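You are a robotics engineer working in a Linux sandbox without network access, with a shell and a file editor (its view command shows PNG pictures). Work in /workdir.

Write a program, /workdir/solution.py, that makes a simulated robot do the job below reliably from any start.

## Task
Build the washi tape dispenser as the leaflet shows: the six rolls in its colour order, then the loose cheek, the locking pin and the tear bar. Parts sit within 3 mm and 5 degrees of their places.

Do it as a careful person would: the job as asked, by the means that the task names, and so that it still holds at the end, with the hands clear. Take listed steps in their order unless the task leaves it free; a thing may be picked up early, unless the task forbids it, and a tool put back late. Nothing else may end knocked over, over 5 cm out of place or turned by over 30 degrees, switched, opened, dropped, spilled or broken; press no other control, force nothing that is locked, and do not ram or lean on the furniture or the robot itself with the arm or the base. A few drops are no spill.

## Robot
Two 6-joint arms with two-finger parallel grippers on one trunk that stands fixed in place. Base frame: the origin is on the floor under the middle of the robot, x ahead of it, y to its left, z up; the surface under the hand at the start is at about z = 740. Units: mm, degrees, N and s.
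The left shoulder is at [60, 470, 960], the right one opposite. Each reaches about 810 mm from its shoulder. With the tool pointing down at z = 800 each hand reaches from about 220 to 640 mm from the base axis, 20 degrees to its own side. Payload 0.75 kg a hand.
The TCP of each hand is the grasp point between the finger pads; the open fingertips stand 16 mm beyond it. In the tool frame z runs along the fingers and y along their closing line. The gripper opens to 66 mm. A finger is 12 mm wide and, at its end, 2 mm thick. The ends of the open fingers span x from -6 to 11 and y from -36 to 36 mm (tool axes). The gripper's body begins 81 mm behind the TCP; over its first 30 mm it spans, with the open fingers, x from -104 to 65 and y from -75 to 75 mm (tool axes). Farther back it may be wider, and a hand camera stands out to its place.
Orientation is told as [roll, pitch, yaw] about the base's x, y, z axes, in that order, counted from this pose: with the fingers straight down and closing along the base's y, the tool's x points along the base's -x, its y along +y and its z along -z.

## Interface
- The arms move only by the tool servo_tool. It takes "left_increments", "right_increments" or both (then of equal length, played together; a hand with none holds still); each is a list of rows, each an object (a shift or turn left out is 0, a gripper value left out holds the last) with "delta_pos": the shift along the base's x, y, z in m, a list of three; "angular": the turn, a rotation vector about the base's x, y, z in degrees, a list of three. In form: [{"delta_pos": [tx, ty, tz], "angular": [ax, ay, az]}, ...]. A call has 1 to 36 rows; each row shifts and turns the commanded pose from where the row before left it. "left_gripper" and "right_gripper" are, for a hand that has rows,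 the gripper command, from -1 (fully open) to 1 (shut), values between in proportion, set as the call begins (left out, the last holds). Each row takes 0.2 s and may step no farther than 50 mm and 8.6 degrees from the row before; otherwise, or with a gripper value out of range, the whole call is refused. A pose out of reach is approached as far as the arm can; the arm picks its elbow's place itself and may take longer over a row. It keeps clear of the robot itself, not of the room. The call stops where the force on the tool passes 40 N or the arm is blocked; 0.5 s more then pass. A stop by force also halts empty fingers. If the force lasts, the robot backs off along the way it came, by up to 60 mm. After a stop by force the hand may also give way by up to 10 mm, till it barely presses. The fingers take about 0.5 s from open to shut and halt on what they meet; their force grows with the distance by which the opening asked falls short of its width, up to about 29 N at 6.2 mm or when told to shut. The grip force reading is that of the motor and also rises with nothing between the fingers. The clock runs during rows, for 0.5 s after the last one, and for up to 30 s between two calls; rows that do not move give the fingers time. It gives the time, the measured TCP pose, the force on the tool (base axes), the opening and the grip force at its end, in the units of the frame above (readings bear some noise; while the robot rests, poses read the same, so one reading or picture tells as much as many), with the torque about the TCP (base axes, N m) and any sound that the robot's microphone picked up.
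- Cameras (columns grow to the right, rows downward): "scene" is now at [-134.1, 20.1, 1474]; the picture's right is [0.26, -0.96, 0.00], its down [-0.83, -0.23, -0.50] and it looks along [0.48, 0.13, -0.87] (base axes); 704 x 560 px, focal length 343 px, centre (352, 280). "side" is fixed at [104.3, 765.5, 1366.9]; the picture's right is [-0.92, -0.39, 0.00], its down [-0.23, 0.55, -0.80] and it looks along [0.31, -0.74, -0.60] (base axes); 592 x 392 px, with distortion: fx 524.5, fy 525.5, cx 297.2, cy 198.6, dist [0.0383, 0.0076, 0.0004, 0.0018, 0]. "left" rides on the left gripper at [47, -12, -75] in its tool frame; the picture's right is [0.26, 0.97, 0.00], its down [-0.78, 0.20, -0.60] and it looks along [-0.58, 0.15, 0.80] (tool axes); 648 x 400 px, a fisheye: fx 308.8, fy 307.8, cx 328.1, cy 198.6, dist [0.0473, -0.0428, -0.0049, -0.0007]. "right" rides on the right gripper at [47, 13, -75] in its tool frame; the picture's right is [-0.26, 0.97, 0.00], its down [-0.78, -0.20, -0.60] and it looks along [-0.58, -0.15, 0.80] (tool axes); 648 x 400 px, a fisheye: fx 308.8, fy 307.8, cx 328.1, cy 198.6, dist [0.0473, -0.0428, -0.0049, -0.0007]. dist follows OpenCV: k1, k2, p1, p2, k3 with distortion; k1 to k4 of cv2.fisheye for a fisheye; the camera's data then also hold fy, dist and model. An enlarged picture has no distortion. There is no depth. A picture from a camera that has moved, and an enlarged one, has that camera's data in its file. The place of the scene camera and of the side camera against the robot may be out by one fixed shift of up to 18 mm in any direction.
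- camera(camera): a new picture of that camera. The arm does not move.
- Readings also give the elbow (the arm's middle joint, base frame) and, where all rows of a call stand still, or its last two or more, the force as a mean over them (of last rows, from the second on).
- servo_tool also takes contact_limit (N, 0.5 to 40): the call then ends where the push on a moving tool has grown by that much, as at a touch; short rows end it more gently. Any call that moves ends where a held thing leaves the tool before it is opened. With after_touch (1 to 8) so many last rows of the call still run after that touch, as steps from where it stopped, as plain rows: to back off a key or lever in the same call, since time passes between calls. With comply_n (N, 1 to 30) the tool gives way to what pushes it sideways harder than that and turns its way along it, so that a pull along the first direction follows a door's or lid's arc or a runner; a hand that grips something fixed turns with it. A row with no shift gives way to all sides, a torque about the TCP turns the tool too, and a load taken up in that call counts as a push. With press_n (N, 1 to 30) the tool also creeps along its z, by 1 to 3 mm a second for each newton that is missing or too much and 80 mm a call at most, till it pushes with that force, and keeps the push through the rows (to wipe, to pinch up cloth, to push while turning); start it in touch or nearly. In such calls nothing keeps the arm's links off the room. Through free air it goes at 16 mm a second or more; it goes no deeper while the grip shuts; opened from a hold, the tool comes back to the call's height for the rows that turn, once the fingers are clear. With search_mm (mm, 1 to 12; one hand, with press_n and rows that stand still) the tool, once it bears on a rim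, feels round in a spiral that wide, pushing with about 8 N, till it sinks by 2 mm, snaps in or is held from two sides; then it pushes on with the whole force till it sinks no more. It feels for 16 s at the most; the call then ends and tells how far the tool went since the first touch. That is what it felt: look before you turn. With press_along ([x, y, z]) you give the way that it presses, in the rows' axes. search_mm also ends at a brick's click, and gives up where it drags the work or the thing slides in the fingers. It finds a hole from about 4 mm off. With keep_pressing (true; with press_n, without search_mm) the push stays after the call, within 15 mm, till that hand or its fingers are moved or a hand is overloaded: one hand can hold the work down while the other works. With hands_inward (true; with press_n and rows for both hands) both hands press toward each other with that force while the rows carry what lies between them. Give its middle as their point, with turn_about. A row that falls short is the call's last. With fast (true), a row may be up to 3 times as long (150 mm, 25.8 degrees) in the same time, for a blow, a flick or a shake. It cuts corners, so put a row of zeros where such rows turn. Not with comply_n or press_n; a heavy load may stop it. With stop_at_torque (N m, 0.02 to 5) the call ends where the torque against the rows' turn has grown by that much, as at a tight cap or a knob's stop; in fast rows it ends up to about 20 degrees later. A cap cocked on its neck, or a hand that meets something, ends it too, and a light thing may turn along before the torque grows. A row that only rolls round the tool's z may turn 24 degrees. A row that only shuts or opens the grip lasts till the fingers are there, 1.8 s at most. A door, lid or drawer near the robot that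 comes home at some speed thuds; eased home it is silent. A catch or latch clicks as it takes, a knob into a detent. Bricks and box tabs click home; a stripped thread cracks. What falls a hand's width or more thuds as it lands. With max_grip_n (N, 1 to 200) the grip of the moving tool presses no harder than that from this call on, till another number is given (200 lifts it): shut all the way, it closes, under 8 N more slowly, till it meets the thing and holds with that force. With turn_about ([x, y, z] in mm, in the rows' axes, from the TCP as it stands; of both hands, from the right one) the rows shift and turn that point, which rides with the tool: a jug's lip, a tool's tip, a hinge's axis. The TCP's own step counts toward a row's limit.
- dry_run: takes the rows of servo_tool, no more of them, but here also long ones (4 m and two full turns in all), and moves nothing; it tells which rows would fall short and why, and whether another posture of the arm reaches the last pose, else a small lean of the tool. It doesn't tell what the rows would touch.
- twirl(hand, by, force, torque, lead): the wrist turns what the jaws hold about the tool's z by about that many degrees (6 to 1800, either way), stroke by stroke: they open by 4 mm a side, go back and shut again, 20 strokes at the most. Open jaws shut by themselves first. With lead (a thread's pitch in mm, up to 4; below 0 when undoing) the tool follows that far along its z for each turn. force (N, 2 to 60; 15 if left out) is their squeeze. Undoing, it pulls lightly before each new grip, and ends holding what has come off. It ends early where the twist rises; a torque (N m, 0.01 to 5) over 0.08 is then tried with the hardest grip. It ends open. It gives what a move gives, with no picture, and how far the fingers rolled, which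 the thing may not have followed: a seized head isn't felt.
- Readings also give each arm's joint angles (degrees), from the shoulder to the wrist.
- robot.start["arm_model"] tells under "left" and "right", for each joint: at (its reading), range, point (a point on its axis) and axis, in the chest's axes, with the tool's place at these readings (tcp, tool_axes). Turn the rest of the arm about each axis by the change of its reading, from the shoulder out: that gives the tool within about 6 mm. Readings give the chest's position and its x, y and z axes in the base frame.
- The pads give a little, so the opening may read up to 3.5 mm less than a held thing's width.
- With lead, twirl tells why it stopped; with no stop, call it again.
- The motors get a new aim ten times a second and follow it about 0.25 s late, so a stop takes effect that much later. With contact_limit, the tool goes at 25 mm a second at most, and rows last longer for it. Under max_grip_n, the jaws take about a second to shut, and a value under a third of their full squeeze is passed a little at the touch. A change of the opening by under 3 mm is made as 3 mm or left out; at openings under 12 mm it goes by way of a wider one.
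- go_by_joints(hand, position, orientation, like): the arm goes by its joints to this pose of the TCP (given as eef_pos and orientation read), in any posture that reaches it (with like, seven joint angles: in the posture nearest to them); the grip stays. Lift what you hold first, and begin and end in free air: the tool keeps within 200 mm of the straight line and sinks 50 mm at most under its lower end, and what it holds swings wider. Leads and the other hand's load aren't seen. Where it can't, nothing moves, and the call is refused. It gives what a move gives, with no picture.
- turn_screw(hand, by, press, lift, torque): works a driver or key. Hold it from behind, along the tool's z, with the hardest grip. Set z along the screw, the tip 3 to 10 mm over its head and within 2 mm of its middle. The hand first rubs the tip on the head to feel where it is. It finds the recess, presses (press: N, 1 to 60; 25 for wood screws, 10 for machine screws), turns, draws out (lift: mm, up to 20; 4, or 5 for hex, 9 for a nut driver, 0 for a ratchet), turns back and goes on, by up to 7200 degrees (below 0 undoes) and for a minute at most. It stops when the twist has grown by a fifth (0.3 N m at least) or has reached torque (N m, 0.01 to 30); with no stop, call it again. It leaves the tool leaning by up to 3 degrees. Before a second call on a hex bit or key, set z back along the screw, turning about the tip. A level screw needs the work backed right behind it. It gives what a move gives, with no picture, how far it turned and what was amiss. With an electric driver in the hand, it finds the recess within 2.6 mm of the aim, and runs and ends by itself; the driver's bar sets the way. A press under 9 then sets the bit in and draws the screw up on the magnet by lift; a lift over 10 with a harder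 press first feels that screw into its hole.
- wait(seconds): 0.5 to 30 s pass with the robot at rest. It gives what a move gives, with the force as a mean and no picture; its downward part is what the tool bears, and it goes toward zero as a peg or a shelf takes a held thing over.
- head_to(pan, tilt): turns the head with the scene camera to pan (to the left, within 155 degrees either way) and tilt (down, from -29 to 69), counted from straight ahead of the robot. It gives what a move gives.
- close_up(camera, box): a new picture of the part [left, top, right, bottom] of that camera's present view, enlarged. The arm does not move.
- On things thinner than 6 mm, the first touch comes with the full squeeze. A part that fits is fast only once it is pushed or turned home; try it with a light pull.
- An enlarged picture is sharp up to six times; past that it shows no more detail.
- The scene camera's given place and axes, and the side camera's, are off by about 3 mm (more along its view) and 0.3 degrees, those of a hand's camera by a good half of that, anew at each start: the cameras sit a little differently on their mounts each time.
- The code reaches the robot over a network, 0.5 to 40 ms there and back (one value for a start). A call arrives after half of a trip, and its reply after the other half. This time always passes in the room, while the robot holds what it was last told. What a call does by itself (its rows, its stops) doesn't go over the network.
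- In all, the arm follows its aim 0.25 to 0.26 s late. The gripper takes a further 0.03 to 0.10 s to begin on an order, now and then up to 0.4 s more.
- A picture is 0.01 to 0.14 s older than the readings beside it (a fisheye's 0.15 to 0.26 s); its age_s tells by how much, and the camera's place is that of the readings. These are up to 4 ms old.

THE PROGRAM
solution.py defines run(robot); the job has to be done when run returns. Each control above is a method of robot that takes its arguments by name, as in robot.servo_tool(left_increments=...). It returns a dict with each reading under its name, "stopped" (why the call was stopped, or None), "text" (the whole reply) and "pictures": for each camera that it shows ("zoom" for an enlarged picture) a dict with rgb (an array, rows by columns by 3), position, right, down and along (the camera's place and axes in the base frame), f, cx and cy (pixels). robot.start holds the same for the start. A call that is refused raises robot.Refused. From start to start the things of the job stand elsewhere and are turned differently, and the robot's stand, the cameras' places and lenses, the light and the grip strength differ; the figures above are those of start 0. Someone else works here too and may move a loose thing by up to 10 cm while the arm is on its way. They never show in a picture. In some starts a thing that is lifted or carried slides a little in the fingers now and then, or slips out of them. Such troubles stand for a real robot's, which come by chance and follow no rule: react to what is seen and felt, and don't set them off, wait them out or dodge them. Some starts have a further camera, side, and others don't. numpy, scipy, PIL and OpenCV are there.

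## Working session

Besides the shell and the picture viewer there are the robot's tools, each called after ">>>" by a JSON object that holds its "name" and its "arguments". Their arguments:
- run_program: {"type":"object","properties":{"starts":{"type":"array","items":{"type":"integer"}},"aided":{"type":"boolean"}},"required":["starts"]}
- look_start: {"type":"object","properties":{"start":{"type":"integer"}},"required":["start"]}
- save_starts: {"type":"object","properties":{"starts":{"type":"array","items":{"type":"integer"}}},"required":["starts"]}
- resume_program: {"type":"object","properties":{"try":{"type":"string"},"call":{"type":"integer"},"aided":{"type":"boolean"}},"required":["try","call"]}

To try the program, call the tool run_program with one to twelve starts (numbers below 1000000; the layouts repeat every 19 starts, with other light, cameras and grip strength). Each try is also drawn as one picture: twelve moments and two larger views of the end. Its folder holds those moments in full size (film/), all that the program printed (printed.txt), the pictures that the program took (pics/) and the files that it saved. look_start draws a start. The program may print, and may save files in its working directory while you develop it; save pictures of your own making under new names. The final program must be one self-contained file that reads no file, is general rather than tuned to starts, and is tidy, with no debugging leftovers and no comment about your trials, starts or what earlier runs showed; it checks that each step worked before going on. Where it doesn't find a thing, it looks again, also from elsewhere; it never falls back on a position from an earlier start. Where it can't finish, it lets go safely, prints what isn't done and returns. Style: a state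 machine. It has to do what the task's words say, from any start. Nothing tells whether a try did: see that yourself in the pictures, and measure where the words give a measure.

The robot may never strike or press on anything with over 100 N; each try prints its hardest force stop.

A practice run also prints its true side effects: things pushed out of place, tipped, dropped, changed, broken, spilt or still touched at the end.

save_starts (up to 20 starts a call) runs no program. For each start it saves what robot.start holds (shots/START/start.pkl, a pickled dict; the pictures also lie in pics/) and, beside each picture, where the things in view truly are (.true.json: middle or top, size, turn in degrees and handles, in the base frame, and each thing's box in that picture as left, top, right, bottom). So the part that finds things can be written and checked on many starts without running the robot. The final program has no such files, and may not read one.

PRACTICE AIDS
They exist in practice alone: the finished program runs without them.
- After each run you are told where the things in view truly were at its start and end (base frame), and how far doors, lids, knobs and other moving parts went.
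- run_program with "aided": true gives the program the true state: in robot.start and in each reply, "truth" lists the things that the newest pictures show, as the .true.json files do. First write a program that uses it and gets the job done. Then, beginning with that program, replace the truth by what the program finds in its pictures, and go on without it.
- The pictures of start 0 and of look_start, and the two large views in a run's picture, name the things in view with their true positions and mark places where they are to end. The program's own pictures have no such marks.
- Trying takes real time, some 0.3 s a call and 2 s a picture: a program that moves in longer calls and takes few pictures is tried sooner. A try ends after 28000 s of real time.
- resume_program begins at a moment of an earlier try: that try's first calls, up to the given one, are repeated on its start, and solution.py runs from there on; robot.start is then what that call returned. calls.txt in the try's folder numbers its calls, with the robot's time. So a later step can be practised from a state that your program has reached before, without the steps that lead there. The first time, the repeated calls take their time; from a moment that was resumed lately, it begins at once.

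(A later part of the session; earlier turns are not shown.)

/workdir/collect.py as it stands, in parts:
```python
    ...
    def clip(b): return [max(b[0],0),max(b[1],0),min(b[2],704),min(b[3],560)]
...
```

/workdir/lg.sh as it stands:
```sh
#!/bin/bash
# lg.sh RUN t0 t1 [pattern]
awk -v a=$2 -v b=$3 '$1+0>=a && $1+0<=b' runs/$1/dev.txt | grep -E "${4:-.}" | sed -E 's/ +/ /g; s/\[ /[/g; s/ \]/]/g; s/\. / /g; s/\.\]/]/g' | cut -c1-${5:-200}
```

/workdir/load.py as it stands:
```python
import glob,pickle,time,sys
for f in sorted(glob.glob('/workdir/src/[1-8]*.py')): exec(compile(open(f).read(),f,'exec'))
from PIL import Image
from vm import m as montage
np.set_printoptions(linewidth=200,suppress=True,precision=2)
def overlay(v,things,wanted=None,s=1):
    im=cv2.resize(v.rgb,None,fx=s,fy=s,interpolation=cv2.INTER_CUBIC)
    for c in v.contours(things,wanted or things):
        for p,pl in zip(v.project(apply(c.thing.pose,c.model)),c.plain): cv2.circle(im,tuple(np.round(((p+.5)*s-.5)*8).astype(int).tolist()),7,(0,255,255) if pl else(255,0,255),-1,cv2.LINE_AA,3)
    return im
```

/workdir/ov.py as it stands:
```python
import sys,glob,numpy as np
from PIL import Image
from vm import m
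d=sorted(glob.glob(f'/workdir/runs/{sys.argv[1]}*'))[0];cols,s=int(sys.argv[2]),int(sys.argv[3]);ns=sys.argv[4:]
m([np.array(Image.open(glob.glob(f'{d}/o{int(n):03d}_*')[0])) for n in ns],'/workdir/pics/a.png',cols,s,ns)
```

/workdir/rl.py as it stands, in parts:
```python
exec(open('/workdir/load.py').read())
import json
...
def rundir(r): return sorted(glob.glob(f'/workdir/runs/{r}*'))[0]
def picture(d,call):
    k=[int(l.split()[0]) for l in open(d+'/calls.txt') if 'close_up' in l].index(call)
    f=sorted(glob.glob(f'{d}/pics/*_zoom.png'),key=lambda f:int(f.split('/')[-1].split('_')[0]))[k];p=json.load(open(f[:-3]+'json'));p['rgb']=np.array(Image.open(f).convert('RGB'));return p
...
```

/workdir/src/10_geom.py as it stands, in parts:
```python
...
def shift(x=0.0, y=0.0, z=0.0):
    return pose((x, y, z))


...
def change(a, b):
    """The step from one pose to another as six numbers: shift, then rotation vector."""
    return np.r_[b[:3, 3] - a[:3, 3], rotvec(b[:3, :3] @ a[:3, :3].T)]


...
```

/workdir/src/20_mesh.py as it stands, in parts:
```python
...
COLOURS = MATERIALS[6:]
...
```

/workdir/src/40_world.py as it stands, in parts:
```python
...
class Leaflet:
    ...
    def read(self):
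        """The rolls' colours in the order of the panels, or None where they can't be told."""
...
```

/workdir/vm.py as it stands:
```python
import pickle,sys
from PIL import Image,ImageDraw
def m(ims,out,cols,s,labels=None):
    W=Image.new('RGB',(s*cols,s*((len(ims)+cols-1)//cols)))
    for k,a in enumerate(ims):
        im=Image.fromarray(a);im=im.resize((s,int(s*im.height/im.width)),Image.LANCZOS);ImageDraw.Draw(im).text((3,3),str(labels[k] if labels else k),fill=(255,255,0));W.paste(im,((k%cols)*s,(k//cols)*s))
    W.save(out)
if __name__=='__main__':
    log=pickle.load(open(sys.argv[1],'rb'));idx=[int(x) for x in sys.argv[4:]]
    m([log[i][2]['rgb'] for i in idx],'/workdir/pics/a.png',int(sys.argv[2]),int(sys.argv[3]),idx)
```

View /workdir/pics/a.png

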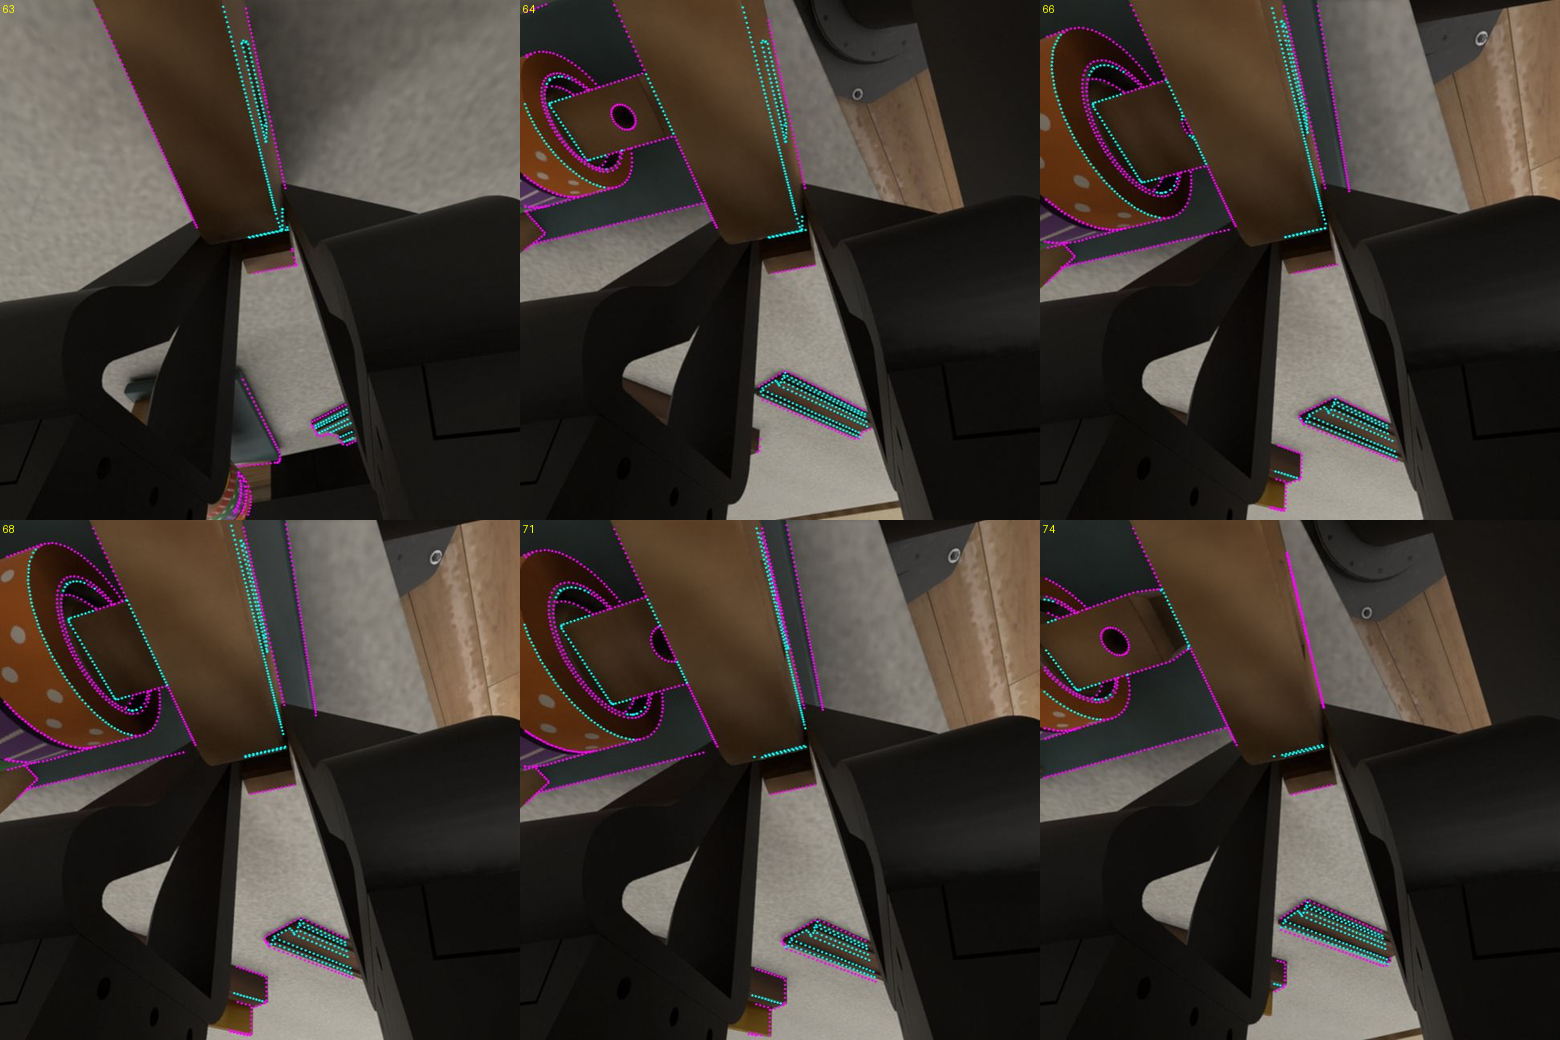

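```bash
cd /workdir; cat > r4.py <<'E'
import pickle,sys,glob,numpy as np
exec(open('/workdir/load.py').read())
np.set_printoptions(precision=1,suppress=True,linewidth=200)
names=['stand',*COLOURS,'cheek','pin','bar']
for r in sys.argv[1:]:
    L=pickle.load(open(f'runs/{r}/looks.pkl','rb'));print(r)
    seq=[];cur=None
    for l in L:
        h=[k for k,(loc,par) in enumerate(l['things']) if par=='grip']
        if not h: cur=None;continue
        if cur is None or cur[0]!=h[0]: cur=[h[0],l['arm'],l['n'],[]];seq.append(cur)
        cur[3].append(change(shift(),l['grip']))
    for h,a,n,g in sorted(seq,key=lambda s:s[1]):
        g=np.array(g)
        if len(g)<3: continue
        print(f' {a[0]} {names[h]:7s}{n:4d} take',g[0][[0,2,4]],'1st',g[1]-g[0],'2nd',g[2]-g[1],'range',np.ptp(g[1:7],axis=0))
E
python3 r4.py 020_start0 020_start1 020_start6 020_start8 | sed -E 's/ +/ /g; s/\[ /[/g; s/ \]/]/g; s/\. / /g; s/\.\]/]/g'
```

```text
020_start0
 l yellow 18 take [-0.3 -0.2 -0.2] 1st [-0.2 -0.5 -0.8 0.4 -0 0.5] 2nd [0.2 -1.6 -0.3 0.6 0.4 0.1] range [0.5 1.6 0.5 0.9 0.5 0.2]
 l red 28 take [1.3 -1.2 0.1] 1st [0.7 -0.6 -1.1 0 -0.3 -0.4] 2nd [-0.2 -1.5 -0.5 -0 0.4 0] range [0.5 1.6 0.6 0.2 0.5 0.2]
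 l purple 46 take [-0.3 1.2 -0.1] 1st [-0.4 -0.6 -0.6 0.4 -0.1 -0.2] 2nd [0.1 -1.4 -0.5 0.4 0.1 0] range [0.7 1.5 0.8 0.9 0.3 0.2]
 r blue 8 take [-0.4 0.1 0.1] 1st [0.2 -1.4 -0.7 0.2 0.5 0.2] 2nd [0.4 -0.3 0 0 0.2 0] range [0.8 0.4 0.3 0.1 0.3 0.3]
 r green 37 take [0.4 -0.7 0.1] 1st [0.3 -0.7 -0.7 0.2 0.6 0.4] 2nd [-0.2 0.5 0 0 -0.2 0] range [0.4 0.6 0.2 0.4 0.5 0]
 r orange 55 take [-0.2 -0.3 0] 1st [-0.2 -1 -1.4 0.3 -0.6 0.2] 2nd [0.8 1 0.1 -0.3 0.4 0.1] range [0.9 1 0.5 0.4 0.5 0.1]
 r cheek 63 take [-0.9 0 0] 1st [0.2 -1.4 0.3 -0.1 0.1 1] 2nd [-0.2 0.3 0.1 0.1 0.1 -0] range [2.7 1.8 3.8 1.5 0.7 0.5]
 r cheek 113 take [0.5 0 -0] 1st [-2.3 -1 7.2 1 -2.2 -0.6] 2nd [-1.4 0.6 -0.3 0.2 0.1 0.1] range [1.4 0.7 0.5 0.3 0.5 0.1]
020_start1
 l yellow 22 take [0.4 0.1 -0] 1st [-0.2 1.9 -1.5 -0.3 -0.1 -0.2] 2nd [-1 -1 -0 0.2 0.1 0.1] range [1 1.2 0.4 0.2 0.3 0.3]
 l red 31 take [1.1 1.5 0.3] 1st [-0.8 1.7 -1.4 -0.4 -0.1 0.6] 2nd [0.2 -0.1 0.3 0.2 0.1 0.1] range [3.9 1.4 3.1 0.3 4.1 0.9]
 l purple 51 take [-0.5 -0.2 -0.1] 1st [-0.3 0.2 0.4 -0.2 0 0] 2nd [0 0.5 -0.3 -0.1 -0.1 0] range [0.6 0.6 0.7 0.4 0.1 0.1]
 l pin 79 take [-0.5 0.5 -0.2] 1st [-1.8 1.8 -0.6 1.2 3.6 0] 2nd [0.7 0.3 0 -0.1 -0.5 0] range [1.6 0.5 0.7 0.5 2 0]
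 l bar 94 take [-0.7 0.7 -0.1] 1st [0.8 1.5 -0.9 -0.7 0.6 -0] 2nd [0 0.1 -0.2 0.3 -0.9 0.1] range [0 0.4 1.1 8.4 3.6 0.3]
 l bar 149 take [0 0.2 -0.1] 1st [-0.2 1.2 0.8 -9.3 -4.3 0.9] 2nd [-0 0.7 -2.4 0.2 4.9 -0.8] range [0.1 0.9 2.4 0.3 9.1 1.2]
 r blue 11 take [-0 -0.5 0.1] 1st [-0.8 -0.2 0 0.1 0 0.3] 2nd [0.1 0.2 -0.4 -0 0 0.1] range [0.5 0.3 0.6 0.1 0.3 0.2]
 r green 42 take [-0.6 0.2 -0.2] 1st [0.9 -0.3 0.1 -0.1 -0.1 -0] 2nd [0.5 0.6 -0.1 0.1 0 -0] range [0.6 0.6 0.3 0.3 0.1 0.2]
 r orange 61 take [0.3 -0.4 0] 1st [-0.1 -0.2 -2.2 0.2 -0.5 0.6] 2nd [0.3 0.4 -0 0.1 0.2 0] range [0.3 0.4 0.2 0.2 0.3 0.1]
 r cheek 69 take [-0.5 -0.6 -0.3] 1st [0.6 0.9 -0 -0.1 0.2 -0] 2nd [-0.2 0 0.4 -0 0.1 -0.1] range [0.6 0.3 0.6 0 0.5 0.1]
020_start6
 l yellow 17 take [-0.1 -0.3 0.3] 1st [-0.8 1.1 -0.8 -0.2 -0.2 0.1] 2nd [0.6 -0.5 0.1 0 0.3 -0] range [1.1 0.6 0.3 0.1 0.4 0]
 l red 26 take [-0.3 0.4 -0.1] 1st [0.5 0.8 -1 -0.2 -0 0.3] 2nd [1 -0.1 0 0.1 0.3 -0.1] range [1.4 0.4 0.3 0.7 0.4 0.2]
 l purple 46 take [-0.5 0.4 0.2] 1st [0.1 1.1 -0.3 -0.1 -0.2 0] 2nd [0.8 -0.4 0.7 0 0.4 0] range [1 0.4 1 0.1 0.4 0.1]
 l pin 79 take [-0.1 -0.2 0.2] 1st [-0.4 1.7 -0.8 1.7 0.8 0.1] 2nd [-0.2 -0.4 0.6 -0.1 0.2 0] range [0.9 0.9 1 2.1 1.9 0]
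 l bar 95 take [-0 -0.3 -0.1] 1st [-0.2 1.1 0.8 -8.5 -5.1 0.6] 2nd [0.1 -0.7 -1.4 0.1 2.7 -0.5] range [0.2 0.9 3.5 0.1 7.8 0.5]
 r blue 8 take [0.3 0.3 0.2] 1st [-0.2 -0 -0.2 0.1 0.1 0.3] 2nd [0.6 0.7 0.4 -0.1 0.4 0.1] range [0.6 1 0.6 0.3 0.5 0.1]
 r green 36 take [-0.8 0.4 0.3] 1st [-0.6 0.3 -0.8 0 -0.5 -0.1] 2nd [0.5 0.2 0.1 0.1 0.2 0.1] range [1 0.3 0.3 0.3 0.4 0.1]
 r purple 55 take [-0.7 -0.3 -0.1] 1st [0.1 0.2 0.1 0.1 0.1 0.2] 2nd [0.4 -0.2 -0.3 0.2 0.1 0.1] range [0.4 0.2 0.3 0.2 0.1 0.1]
 r orange 61 take [0.5 0.1 -0.1] 1st [0.6 0.8 -1.1 -0.1 -0.2 -0.2] 2nd [-0.5 -0.7 0 0.1 -0.2 0.1] range [0.7 0.9 0.2 0.2 0.2 0.1]
 r cheek 70 take [-0.4 -0.2 -0.2] 1st [0.1 0.8 0.5 0.1 0.3 0.7] 2nd [-0.2 -0.2 -0.2 0 0 0] range [0.6 0.2 0.4 0.2 0.2 0.2]
020_start8
 l yellow 17 take [0.2 -0.4 -0.1] 1st [0.1 1.5 -0.6 -0.4 0.3 -0.5] 2nd [0.7 -1 -3.1 0.2 -0.3 0.2] range [0.8 1 3.2 0.9 0.4 0.2]
 l red 28 take [0.3 -0.1 0] 1st [0.6 -0.2 -0.3 0 0.1 -0] 2nd [0.4 0.5 -0.1 -0 -0 0.1] range [0.4 0.7 0.6 0.1 0.3 0.3]
 l purple 46 take [-0.2 0.1 -0.1] 1st [-0.4 1 -1.6 -0.4 -0.1 -0.1] 2nd [0.7 -0.5 0 0.2 0.2 -0.1] range [0.9 0.7 0.1 0.3 0.4 0.4]
 l pin 76 take [0.3 0.4 0.1] 1st [-1.4 1.4 1 1 2 0] 2nd [0.3 -1.2 0.5 0.2 0.2 -0.1] range [0.3 1.4 0.8 0.4 0.8 0.1]
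 l bar 91 take [-0.3 1.2 -0.1] 1st [-0.2 -0.1 1.7 -8 -6.4 0.7] 2nd [0.1 0.1 -1.2 -0 3.6 -0.5] range [0.1 0.2 4.2 0 6 1.2]
 r blue 8 take [-1 -0.2 -0] 1st [-0.1 -0.6 -0.7 0.2 0.6 -0.5] 2nd [-0.7 -0.4 -0 0.1 -0.1 0] range [0.9 0.7 0.8 0.2 0.5 0]
 r green 37 take [1.1 -1.3 0.4] 1st [0.2 -0.1 -1 0 -0.5 0.2] 2nd [0.5 0.1 -0.4 0 0.1 -0] range [0.7 0.4 0.5 0.1 0.3 0.1]
 r orange 55 take [0.8 -0.3 0.1] 1st [0.8 -0.4 -1.3 0.1 -0 -0.9] 2nd [-0.3 0.6 -4.5 -0 5 0.5] range [0.3 0.8 5.2 0.3 5.3 0.6]
 r cheek 63 take [0.2 0 0] 1st [0.3 0.1 -1 0.2 -0.2 -0.6] 2nd [-0.5 -0.6 0 0 -0.2 0.1] range [0.5 0.6 0.5 0.1 0.2 0.2]
```

```bash
cd /workdir; ./lg.sh 020_start8 0 2000 'look (17|18|19|55|56|57) ' 190;  ./lg.sh 020_start0 0 2000 'look (11[1-6]) ' 190; ./lg.sh 020_start1 0 2000 'look (3[1-6]) ' 190; python3 - <<'E'
import glob,numpy as np
from PIL import Image
from vm import m
L=[('020_start8',17),('020_start8',18),('020_start8',55),('020_start8',56),('020_start0',112),('020_start0',113)]
m([np.array(Image.open(glob.glob(f'runs/{r}/o{n:03d}_*')[0])) for r,n in L],'pics/a.png',3,500,[str(n) for r,n in L])
E
```

```text
 242.5 look 17 c170 | yellow roll 0.87/850 [0.1 1.5 -0.6 -0.4 0.3 -0.5] w 41.2
 252.1 look 18 c173 | yellow roll 0.91/895 [0.7 -1 -3.1 0.2 -0.3 0.2] | stand 0.80/498 [-0.2 0.1 -1.3 0.6 -0 0.3] at [89.1 8.8 100.9] w 40.3
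 260.6 look 19 c181 | yellow roll 0.94/956 [0.1 -0 -0.1 0.5 -0.1 0] | stand 0.89/749 [-0.7 0.5 0.3 0.1 -0.1 -0.1] at [84.4 8.2 56.7] w 40.3
 611.6 look 55 c428 | orange roll 0.91/838 [0.8 -0.4 -1.3 0.1 -0 -0.9] w 41.2
 626.2 look 56 c431 | orange roll 0.86/832 [-0.3 0.6 -4.5 0 5 0.5] | stand 0.82/403 [-0.8 0.2 0.7 -0.2 -0.4 0] at [88.6 3.3 103.8] w 39.7
 639.4 look 57 c443 | orange roll 0.91/896 [0.2 0.2 -0.6 -0.3 -0 -0] | stand 0.79/511 [-0.1 -0.4 -0.3 0.2 -0.1 0] at [83.7 6.3 55.9] w 39.7
1061.9 look 111 c802 | cheek 0.95/878 [-0.6 -3.3 -11.3 -3.6 -1.5 -0.2] w 50.4
1065.2 look 112 c805 | cheek 0.90/598 [1.5 -0.7 3 0.6 -0.4 -0.1] w 50.4
1077.7 look 113 c816 | cheek 0.97/585 [-2.3 -1 7.2 1 -2.2 -0.6] w 15.3
1088.9 look 114 c819 | cheek 0.96/437 [-1.4 0.6 -0.3 0.2 0.1 0.1] | stand 0.93/731 [-7.3 3.4 10.4 1.3 2.7 0.2] at [105.7 5.2 94.8] w 15.3
1106.3 look 115 c834 | cheek 0.96/416 [0.4 -0.1 -0.1 -0.1 -0.4 -0.1] | stand 0.90/639 [0.1 0.9 1.1 0.2 0.5 -0.2] at [83.6 6.2 57.4] w 15.3
1109.3 look 116 c837 | cheek 0.96/416 [-0 0.2 -0 -0.1 0.1 0.1] | stand 0.89/635 [0 -0.1 0.1 0 0 -0] at [83.4 6.5 57.1] w 15.3
 323.2 look 31 c229 | red roll 0.94/794 [-0.8 1.7 -1.4 -0.4 -0.1 0.6] w 42.2
 337.0 look 32 c232 | red roll 0.94/809 [0.2 -0.1 0.3 0.2 0.1 0.1] | stand 0.96/1219 [-3 1.2 -1.9 0.3 0.4 -0.2] at [82.4 4.6 98.4] w 42.2
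 344.4 look 33 c239 | red roll 0.94/791 [0.8 0.1 -0.8 -0.1 -0.8 0.1] | stand 0.93/1266 [-0.1 0.5 -0.2 -0 0 0] at [82 6.4 55.6] w 42.2
 350.6 look 34 c245 | red roll 0.88/502 [-0.8 -0.2 0.8 0.1 0.7 -0.1] | stand 0.97/1457 [-0.4 0.2 -0.1 0.1 -0.2 0.1] at [47.4 6.5 55.4] w 42.2
 360.3 look 35 c254 | red roll 0.88/472 [0.2 0 0.1 0.1 -0.1 -0] | stand 0.89/1101 [-0.5 1.1 0.2 -0.1 -0.2 -0] at [-11.3 5.6 56.2] w 42.2
 364.5 look 36 c258 | red roll 0.73/204 [-3.3 1.3 2.2 -0.2 -3.9 -0.8] | stand 0.87/1120 [0.2 0.5 0.1 -0 -0 0] at [-17.8 9.1 52.9] w 42.2
```

View /workdir/pics/a.png

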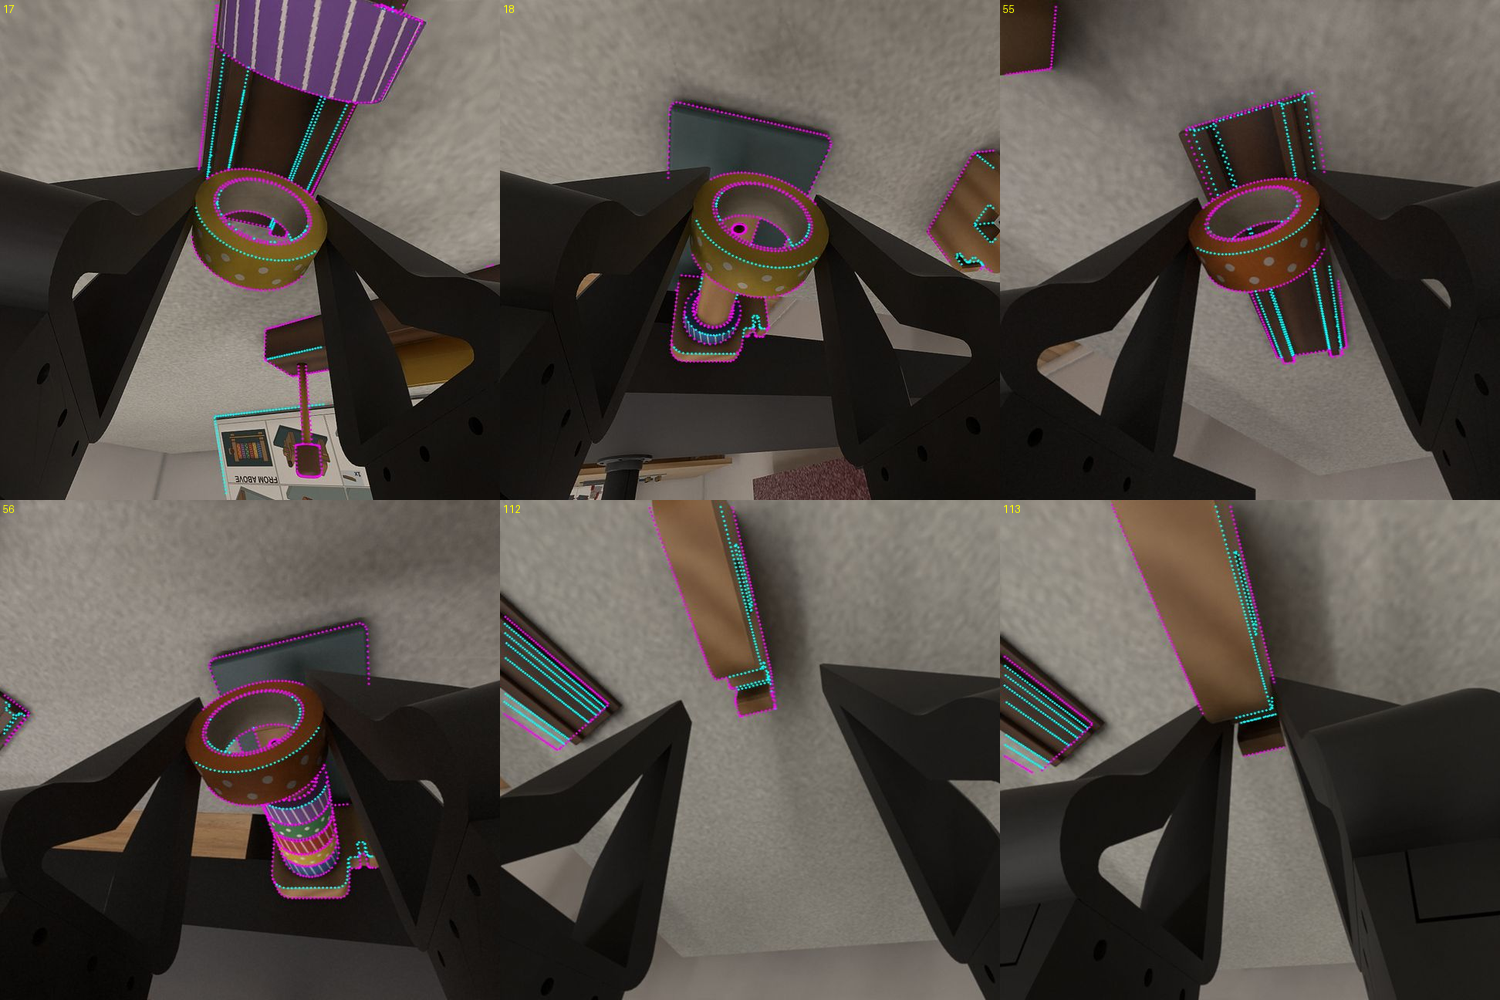

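```bash
cd /workdir; ./lg.sh 020_start5 876 1010 . 170 | head -32; ./lg.sh 020_start5 1500 1576 . 170 | head -30
```

```text
 876.8 travel right 48 miss [1.4 4.2 -0.1 1 0.8 0] lead [1 0.5 -14.7 -0.1 -0.5 -0.2]
 876.8 == choose orange roll call 618
 876.8 inspect 84 blue roll [0.8 0.1 0.6] yellow roll [-0.1 -0 0.6] red roll [-2 0.2 0.1] green roll [0.1 -0.1 0.4] purple roll [0.6 -0.1 0.2] orange roll [-0.4 -0.1 0.3]
 876.8 == prepare cheek call 623
 876.8 plan right 1.3 stand [42 7 56.3] lean 24 25 cpu 0.2
 876.8 == pick cheek call 623
 889.5 travel right 47 miss [-3.2 -2.9 0.7 -0.4 -1.2 -0.5] lead [3.7 3.1 -15 0.3 0.4 0.3]
 889.5 look 85 c626 | cheek 0.93/507 [-0.1 1 0.1 -0.2 -0.4 0.2] w 49.9
 891.6 look 86 c628 | cheek 0.92/632 [-0.1 -0.1 0.4 -0 -0.2 0] w 49.9
 899.9 feel True 7 [-0.7 -0.2 -0.2 -0.1 0 0] F [-5.8, -6.1, 0.1]
 907.2 feel True 5 [-0 1.1 -1.3 0 0.2 0.2] F [-0.6, 0.4, -3.7]
 907.2 look 87 c642 | cheek 0.83/514 [2.4 -0.7 -2.8 1 3.6 0.6] w 15.5
 907.2 == carry cheek call 642
 920.8 travel right 58 miss [1 -0.2 0.7 0.8 0.3 0.2] lead [4.5 3.3 -13.7 -0 0.2 0.2]
 920.8 look 88 c645 | cheek 0.80/440 [0.6 -0.7 0 0.2 0 -0.3] | stand 0.79/438 [0.1 -1.1 1.3 -0.4 -1 -0] at [100.7 6.1 88.5] w 15.5
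 920.8 == insert cheek call 645
 940.9 feel False 17 [1.3 1.4 3.3 0.3 -0.4 -0.3] F [-0.8, -1.2, -0.1]
 940.9 look 89 c663 | cheek 0.79/402 [-0.9 0 0.1 -0.1 2.2 0.3] | stand 0.81/412 [0 -0.3 -0 0 -0.3 0] at [84.5 7.5 61.5] w 15.5
 949.3 feel False 7 [0.8 1.6 2.9 0.4 -0.2 0.3] F [0.5, -0.1, -0.6]
 949.3 look 90 c671 | cheek 0.81/417 [-0.4 -0.2 0.3 0.2 2 0] | stand 0.84/412 [0.2 -0.1 -0.1 -0.1 -0 -0.1] at [83.3 8.4 60.8] w 15.5
 957.9 feel False 7 [1 1.1 2.3 0.4 -0.1 -0.1] F [-0.9, 0.6, 2.4]
 957.9 look 91 c679 | cheek 0.88/428 [-0.3 0.3 -0.2 0.2 1.7 -0.1] | stand 0.84/444 [-0.2 0.2 -0.1 0.1 0.1 0.1] at [83.6 8.1 60.6] w 15.5
 965.2 feel False 6 [0.6 0.4 2.5 0.2 -0 0] F [-0.9, -0.8, 3.2]
 965.2 look 92 c686 | cheek 0.90/472 [-0.3 -0.3 0 0 1.7 0] | stand 0.84/447 [0.1 0.2 0.1 0 -0 -0] at [83.2 7.5 60.6] w 15.5
 976.2 feel True 9 [0.7 -0.4 -0.9 -0.2 -0.1 0] F [-1.1, -0.3, -3.6]
 976.2 look 93 c696 | cheek 0.93/544 [0.1 0.1 0.1 0 0.1 0.2] | stand 0.81/548 [-0.7 0.9 -0.4 0.1 -0.3 -0.1] at [100 7.5 84.6] w 15.5
 989.4 feel False 11 [0.7 1.4 2 0.4 -0.2 0.1] F [1.2, 1.4, 0.0]
 989.4 look 94 c708 | cheek 0.93/479 [0 0 -0.1 -0.2 1.4 0] | stand 0.84/479 [0.7 -0.9 0.8 -0.2 -0.1 0.1] at [84.3 7.8 60.8] w 15.5
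 995.6 feel False 5 [0.5 0.8 3.1 0.3 -0.1 0] F [2.0, 1.7, 0.3]
 995.6 look 95 c714 | cheek 0.94/480 [-0.3 0.1 0.1 -0 1.1 0.1] | stand 0.84/459 [-0.1 -0.1 0.2 -0 -0.1 -0] at [83.5 7.5 61] w 15.5
1001.9 feel False 5 [0.6 0.6 3.3 0.1 -0.1 -0] F [1.8, 1.9, -0.7]
1001.9 look 96 c720 | cheek 0.95/468 [-0.1 0.1 -0 0.1 0.9 -0.1] | stand 0.88/474 [0.3 -0 0.9 -0.1 -0.1 -0.1] at [84 7.8 61.5] w 15.5
1502.8 feel True 8 [1.2 0.7 -0.4 0 -0.1 0] F [4.6, -4.3, -0.3]
1502.8 look 155 c1151 | pin 0.85/271 [-3 0.7 0.9 2 13.3 -0.7] | stand 0.82/687 [-0.3 0.3 -0.6 0.1 0 0] at [62.8 25.8 34.7] w 14.3
1514.4 feel True 7 [0.7 0.7 -0.6 0.2 0.1 -0.2] F [6.9, -5.1, -1.2]
1514.4 look 156 c1159 | pin 0.79/322 [-3.6 0.3 0.9 1.2 14 -0.6] | stand 0.76/582 [-0.2 -0.3 0.7 0.5 -0.7 0.2] at [64.3 26.2 37.3] w 14.3
1530.6 feel True 11 [-1.1 0.2 1 -0.1 0.1 -0.1] F [0.7, 1.3, 1.7]
1530.6 look 157 c1171 | pin 0.78/408 [-2.7 0 2 0.3 15.4 -0.2] | stand 0.80/467 [0.5 0 -0.4 -0.3 0.5 -0.1] at [64.5 25.4 37.3] w 14.6
1544.5 feel True 9 [0.2 0.5 -0.2 0.1 0 0.1] F [-0.2, 0.9, 1.8]
1544.5 look 158 c1181 | pin 0.84/342 [-0.6 -0.3 -0.7 -0.6 8.9 1] | stand 0.82/399 [-0.3 -0.1 0.2 0.2 -0.2 0.1] at [63.8 19.8 35.9] w 14.6
1554.6 feel True 8 [0.6 -1.6 2.6 -0.1 -0.1 -0.1] F [-0.9, 2.2, -2.7]
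1554.6 look 159 c1190 | pin 0.87/431 [-0.3 -0.3 1 -0 4.3 0.1] | stand 0.82/228 [0.1 0.1 -1 0.1 -0 0.3] at [59.4 11.4 57.4] w 14.6
1558.8 feel True 3 [0.4 0.6 -0.2 -0 0 -0.3] F [-5.8, 4.8, 2.0]
1558.8 look 160 c1194 | pin 0.85/412 [-0.4 -0 0.7 -0.1 2.9 0.1] | stand 0.87/204 [0.3 -0.1 1.2 -0 -0.2 -0.1] at [58.2 10.8 57] w 14.3
1564.1 feel True 4 [-0.3 -1 0.4 -0.1 -0 0.1] F [-1.3, 2.2, -0.1]
1564.1 look 161 c1199 | pin 0.85/370 [-0.1 -0.2 1.2 -0 5 -0] | stand 0.89/194 [0 -0 0.2 -0 0.1 0] at [58.7 11.9 56.4] w 14.3
1568.2 feel True 3 [0.2 -0.3 0.5 0.1 -0.2 -0.2] F [-5.4, 5.2, 1.3]
1568.2 look 162 c1203 | pin 0.76/318 [-0.4 0.1 1.8 0 6.2 -0.2] | stand 0.85/175 [-0.2 0.1 0.2 -0 -0 0] at [59.7 14.4 57] w 14.3
1575.7 feel True 6 [0.2 -0.4 0.1 -0.1 -0 -0.1] F [-5.4, 3.5, 2.5]
1575.7 look 163 c1210 | pin 0.85/330 [-0.7 0 1.2 0 4.5 -0.1] | stand 0.00/0 [-0.2 0.1 0.2 0 0.1 -0] at [58.9 11.9 69.6] w 14.3
1575.7 TROUBLE Trouble('the stand is not where it was')
1575.7 == recover pin call 1210
```

```bash
cd /workdir; ./lg.sh 020_start5 1390 1503 'look|feel' 170 | head -30; python3 ov.py 020_start5 3 500 87 89 93 148 151 155
```

```text
1401.8 look 144 c1067 | pin 0.88/176 [1.3 1.4 -0 0.1 -0.2 0.2] w 44.3
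1405.2 look 145 c1070 | pin 0.92/260 [0.9 0.5 0.5 -0 -0.1 -0.1] w 44.3
1418.3 feel True 11 [-1.9 0.5 -3.5 0.1 0.3 -0.1] F [5.5, -1.0, 0.3]
1437.1 feel True 15 [0.4 -0.1 0.4 0.1 0.1 0.1] F [-0.5, -0.2, -1.6]
1437.1 look 146 c1098 | pin 0.85/284 [-0.8 0.1 -1 -0.5 1 0.1] w 14.3
1442.7 look 147 c1100 | pin 0.83/278 [0.6 0.5 0.4 -0.4 0.2 0.1] | stand 0.79/709 [-1.4 -1 0.7 0.3 -0.4 0.1] at [70.6 7.8 89.7] w 14.3
1450.7 feel True 6 [0.3 0.1 -1.1 0 0.1 -0.1] F [3.7, -6.1, 0.0]
1450.7 look 148 c1107 | pin 0.90/250 [2.2 -0.3 -1.4 -0.8 -7.8 0.1] | stand 0.82/721 [-0.2 0.1 0.2 -0 -0.1 -0] at [52.4 -2.2 76.9] w 14.3
1462.6 feel True 7 [0.5 -0.3 -0.6 0.2 0.1 0.2] F [-4.7, 6.5, -0.7]
1462.6 look 149 c1115 | pin 0.76/222 [0.1 -0.4 0 0.3 -0.2 -0] | stand 0.83/761 [-0.2 0.1 -0.4 -0.1 0 0] at [55.9 7.2 74.9] w 14.3
1469.1 feel True 5 [-0.9 0.5 -1.6 0.2 0.2 0] F [5.8, -8.1, -0.5]
1469.1 look 150 c1121 | pin 0.81/230 [0.4 0.3 0.2 -0.3 -1 0] | stand 0.83/723 [0.2 -0 0.2 -0 0 0] at [54.3 6.1 67.5] w 14.3
1474.8 feel True 4 [0.7 -0.2 -0.5 -0 -0.2 -0.1] F [4.0, -7.4, -0.2]
1474.8 look 151 c1126 | pin 0.79/231 [-0.5 0.1 0.2 0.3 1.2 -0.1] | stand 0.82/662 [0 0.3 -0.2 -0.1 0.1 -0] at [56.7 8.7 68.2] w 14.3
1480.4 feel True 4 [-0.3 -0 1.6 0.1 0.1 -0] F [-4.4, 7.4, -1.2]
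1480.4 look 152 c1131 | pin 0.82/227 [0.4 0 -0.3 -0.3 -1.2 0] | stand 0.81/749 [0.1 -0.2 -0 0.1 -0 0] at [55 5.2 70.8] w 14.3
1485.9 feel True 4 [0.6 -0.9 1.4 -0.3 -0.1 0.1] F [2.6, -4.3, 0.7]
1485.9 look 153 c1136 | pin 0.75/212 [-0.1 -0 0.1 0.2 0.3 -0] | stand 0.82/706 [-0.1 0.1 0.1 -0 0.1 -0] at [56.3 6.6 70.4] w 14.3
1492.6 feel True 5 [0.2 0.4 -0.5 0 -0.2 -0.1] F [2.2, -0.9, 1.8]
1492.6 look 154 c1142 | pin 0.85/203 [0.2 -0.2 -0.3 -0.3 -0.9 0] | stand 0.80/693 [0.1 -0 0.5 0 -0 0] at [55.3 6.3 56.3] w 14.3
1502.8 feel True 8 [1.2 0.7 -0.4 0 -0.1 0] F [4.6, -4.3, -0.3]
1502.8 look 155 c1151 | pin 0.85/271 [-3 0.7 0.9 2 13.3 -0.7] | stand 0.82/687 [-0.3 0.3 -0.6 0.1 0 0] at [62.8 25.8 34.7] w 14.3
```

View /workdir/pics/a.png

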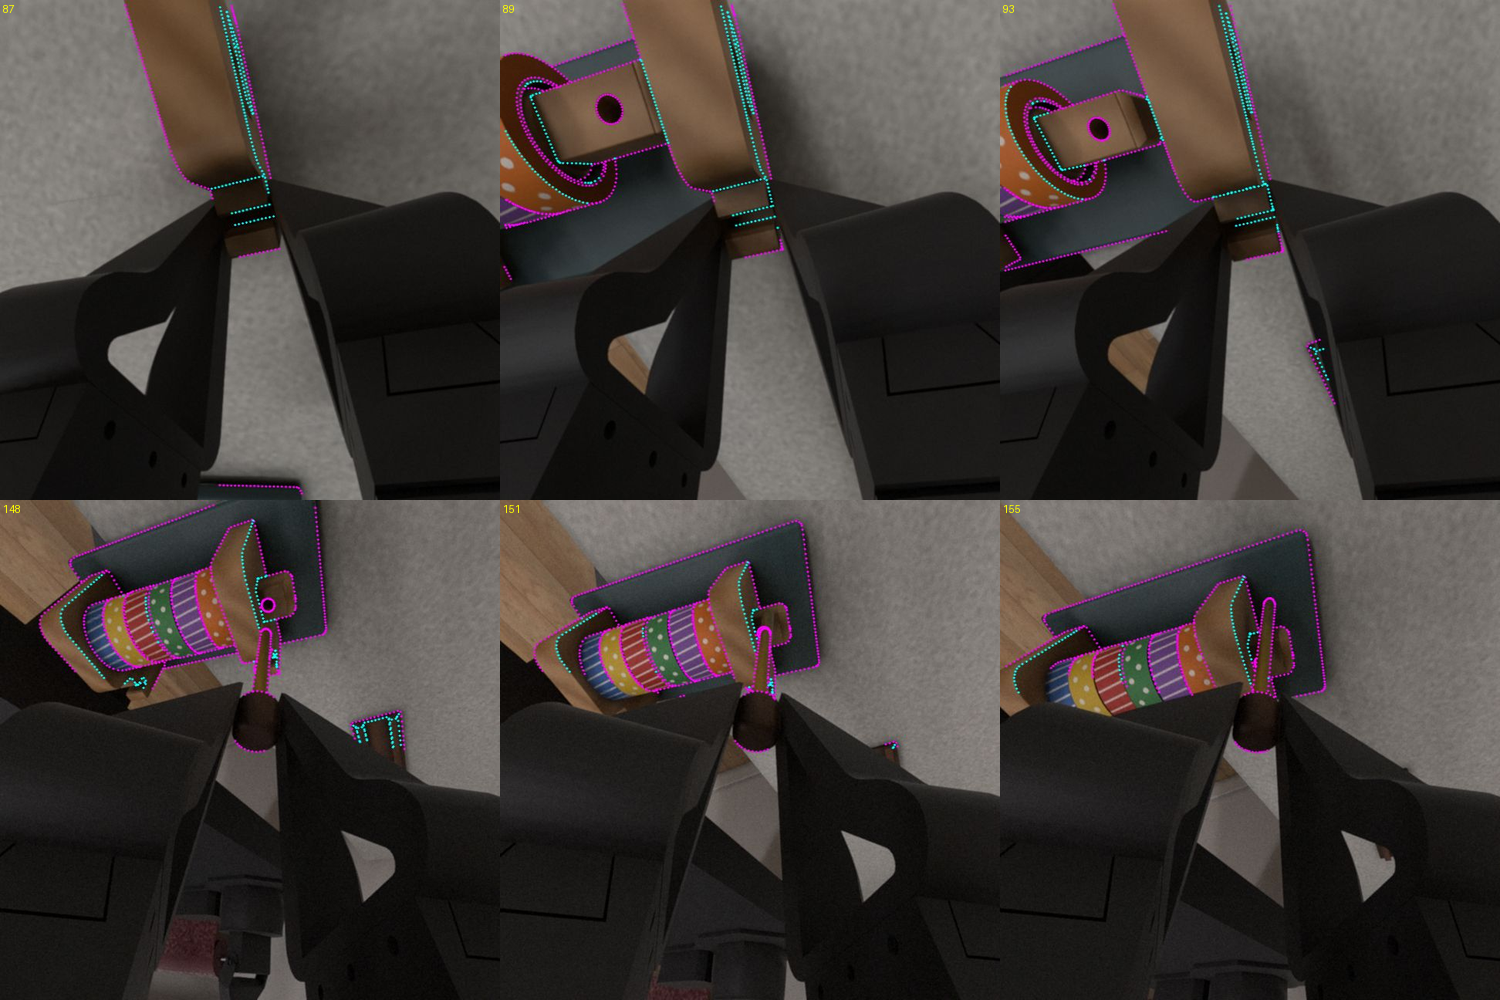

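```bash
cd /workdir; cat > r5.py <<'E'
# r5.py RUN x0 y0 size n... : raw crops
exec(open('/workdir/rl.py').read())
d=rundir(sys.argv[1]);x,y,s=map(int,sys.argv[2:5]);L=pickle.load(open(d+'/looks.pkl','rb'));ims=[]
for n in sys.argv[5:]:
    l=[l for l in L if l['n']==int(n)][-1];p=picture(d,l['call']);im=p['rgb'][y:y+s,x:x+s]
    ims.append(np.uint8(np.clip(cv2.resize(im,(500,500),interpolation=cv2.INTER_CUBIC)*1.4,0,255)))
print(p['rgb'].shape,p['f'])
montage(ims,'pics/a.png',3,500)
E
python3 r5.py 020_start5 220 80 260 147 148 149 151 153 154
```

```text
(648, 648, 3) 350.9
```

View /workdir/pics/a.png

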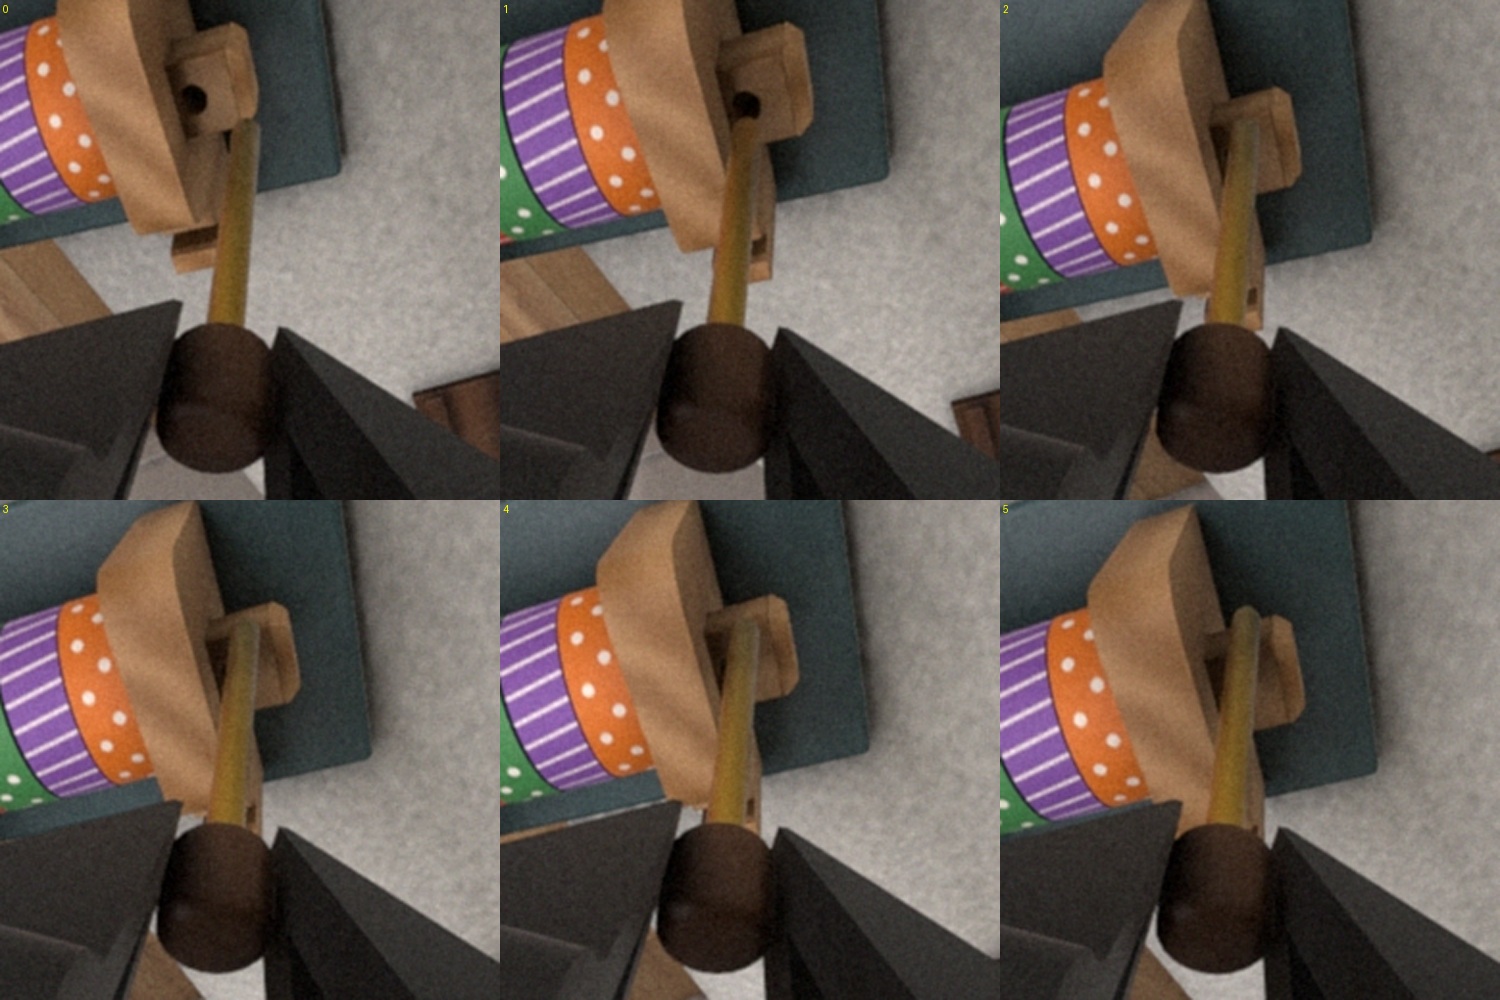

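```bash
cd /workdir; for s in 0 8 10; do grep -B1 "pin is not where" runs/020_start$s/dev.txt | grep look | sed -E 's/ +/ /g'; done; grep -B1 "stand is not where" runs/020_start10/dev.txt | grep look | sed -E 's/ +/ /g'; python3 - <<'E'
import glob,numpy as np,subprocess,re
from PIL import Image
from vm import m
L=[]
for s,k in ((0,0),(8,0),(10,0)):
    ls=open(f'runs/020_start{s}/dev.txt').read().split('\n')
    i=[i for i,l in enumerate(ls) if 'pin is not where' in l][k]
    L.append((s,int(ls[i-1].split()[2])))
print(L)
m([np.array(Image.open(glob.glob(f'runs/020_start{r}/o{n:03d}_*')[0])) for r,n in L],'pics/a.png',3,560,[str(n) for r,n in L])
E
```

```text
1160.0 look 121 c868 | pin 0.13/5 [-1.3 -2.1 2.2 0.1 0.1 0.4] w 44.5
1193.8 look 124 c884 | pin 0.16/7 [-5.8 -3.6 2.5 0.6 -2.3 0.8] w 44.5
1231.1 look 127 c903 | pin 0.18/7 [-5.3 -1.8 2.9 0.1 -1.9 0.8] w 44.5
1265.2 look 130 c919 | pin 0.11/5 [-7.9 -3.1 3.2 0.4 -3. 0.8] w 44.5
 779.5 look 71 c536 | pin 0.71/97 [ 3.3 -2.2 2.6 1. 4.7 -0.6] w 44.4
 705.8 look 69 c495 | pin 0.75/51 [ 8.7 1.6 1.8 1. 4. -0.7] w 43.5
 811.9 look 79 c568 | pin 0.67/165 [-0.2 1.3 0.5 0.2 1.8 0. ] | stand 0.94/729 [-19.1 -5.3 -0.5 -2.8 -4.7 0.2] at [65.4 -0.5 91.8] w 14.1
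[(0, 121), (8, 71), (10, 69)]
```

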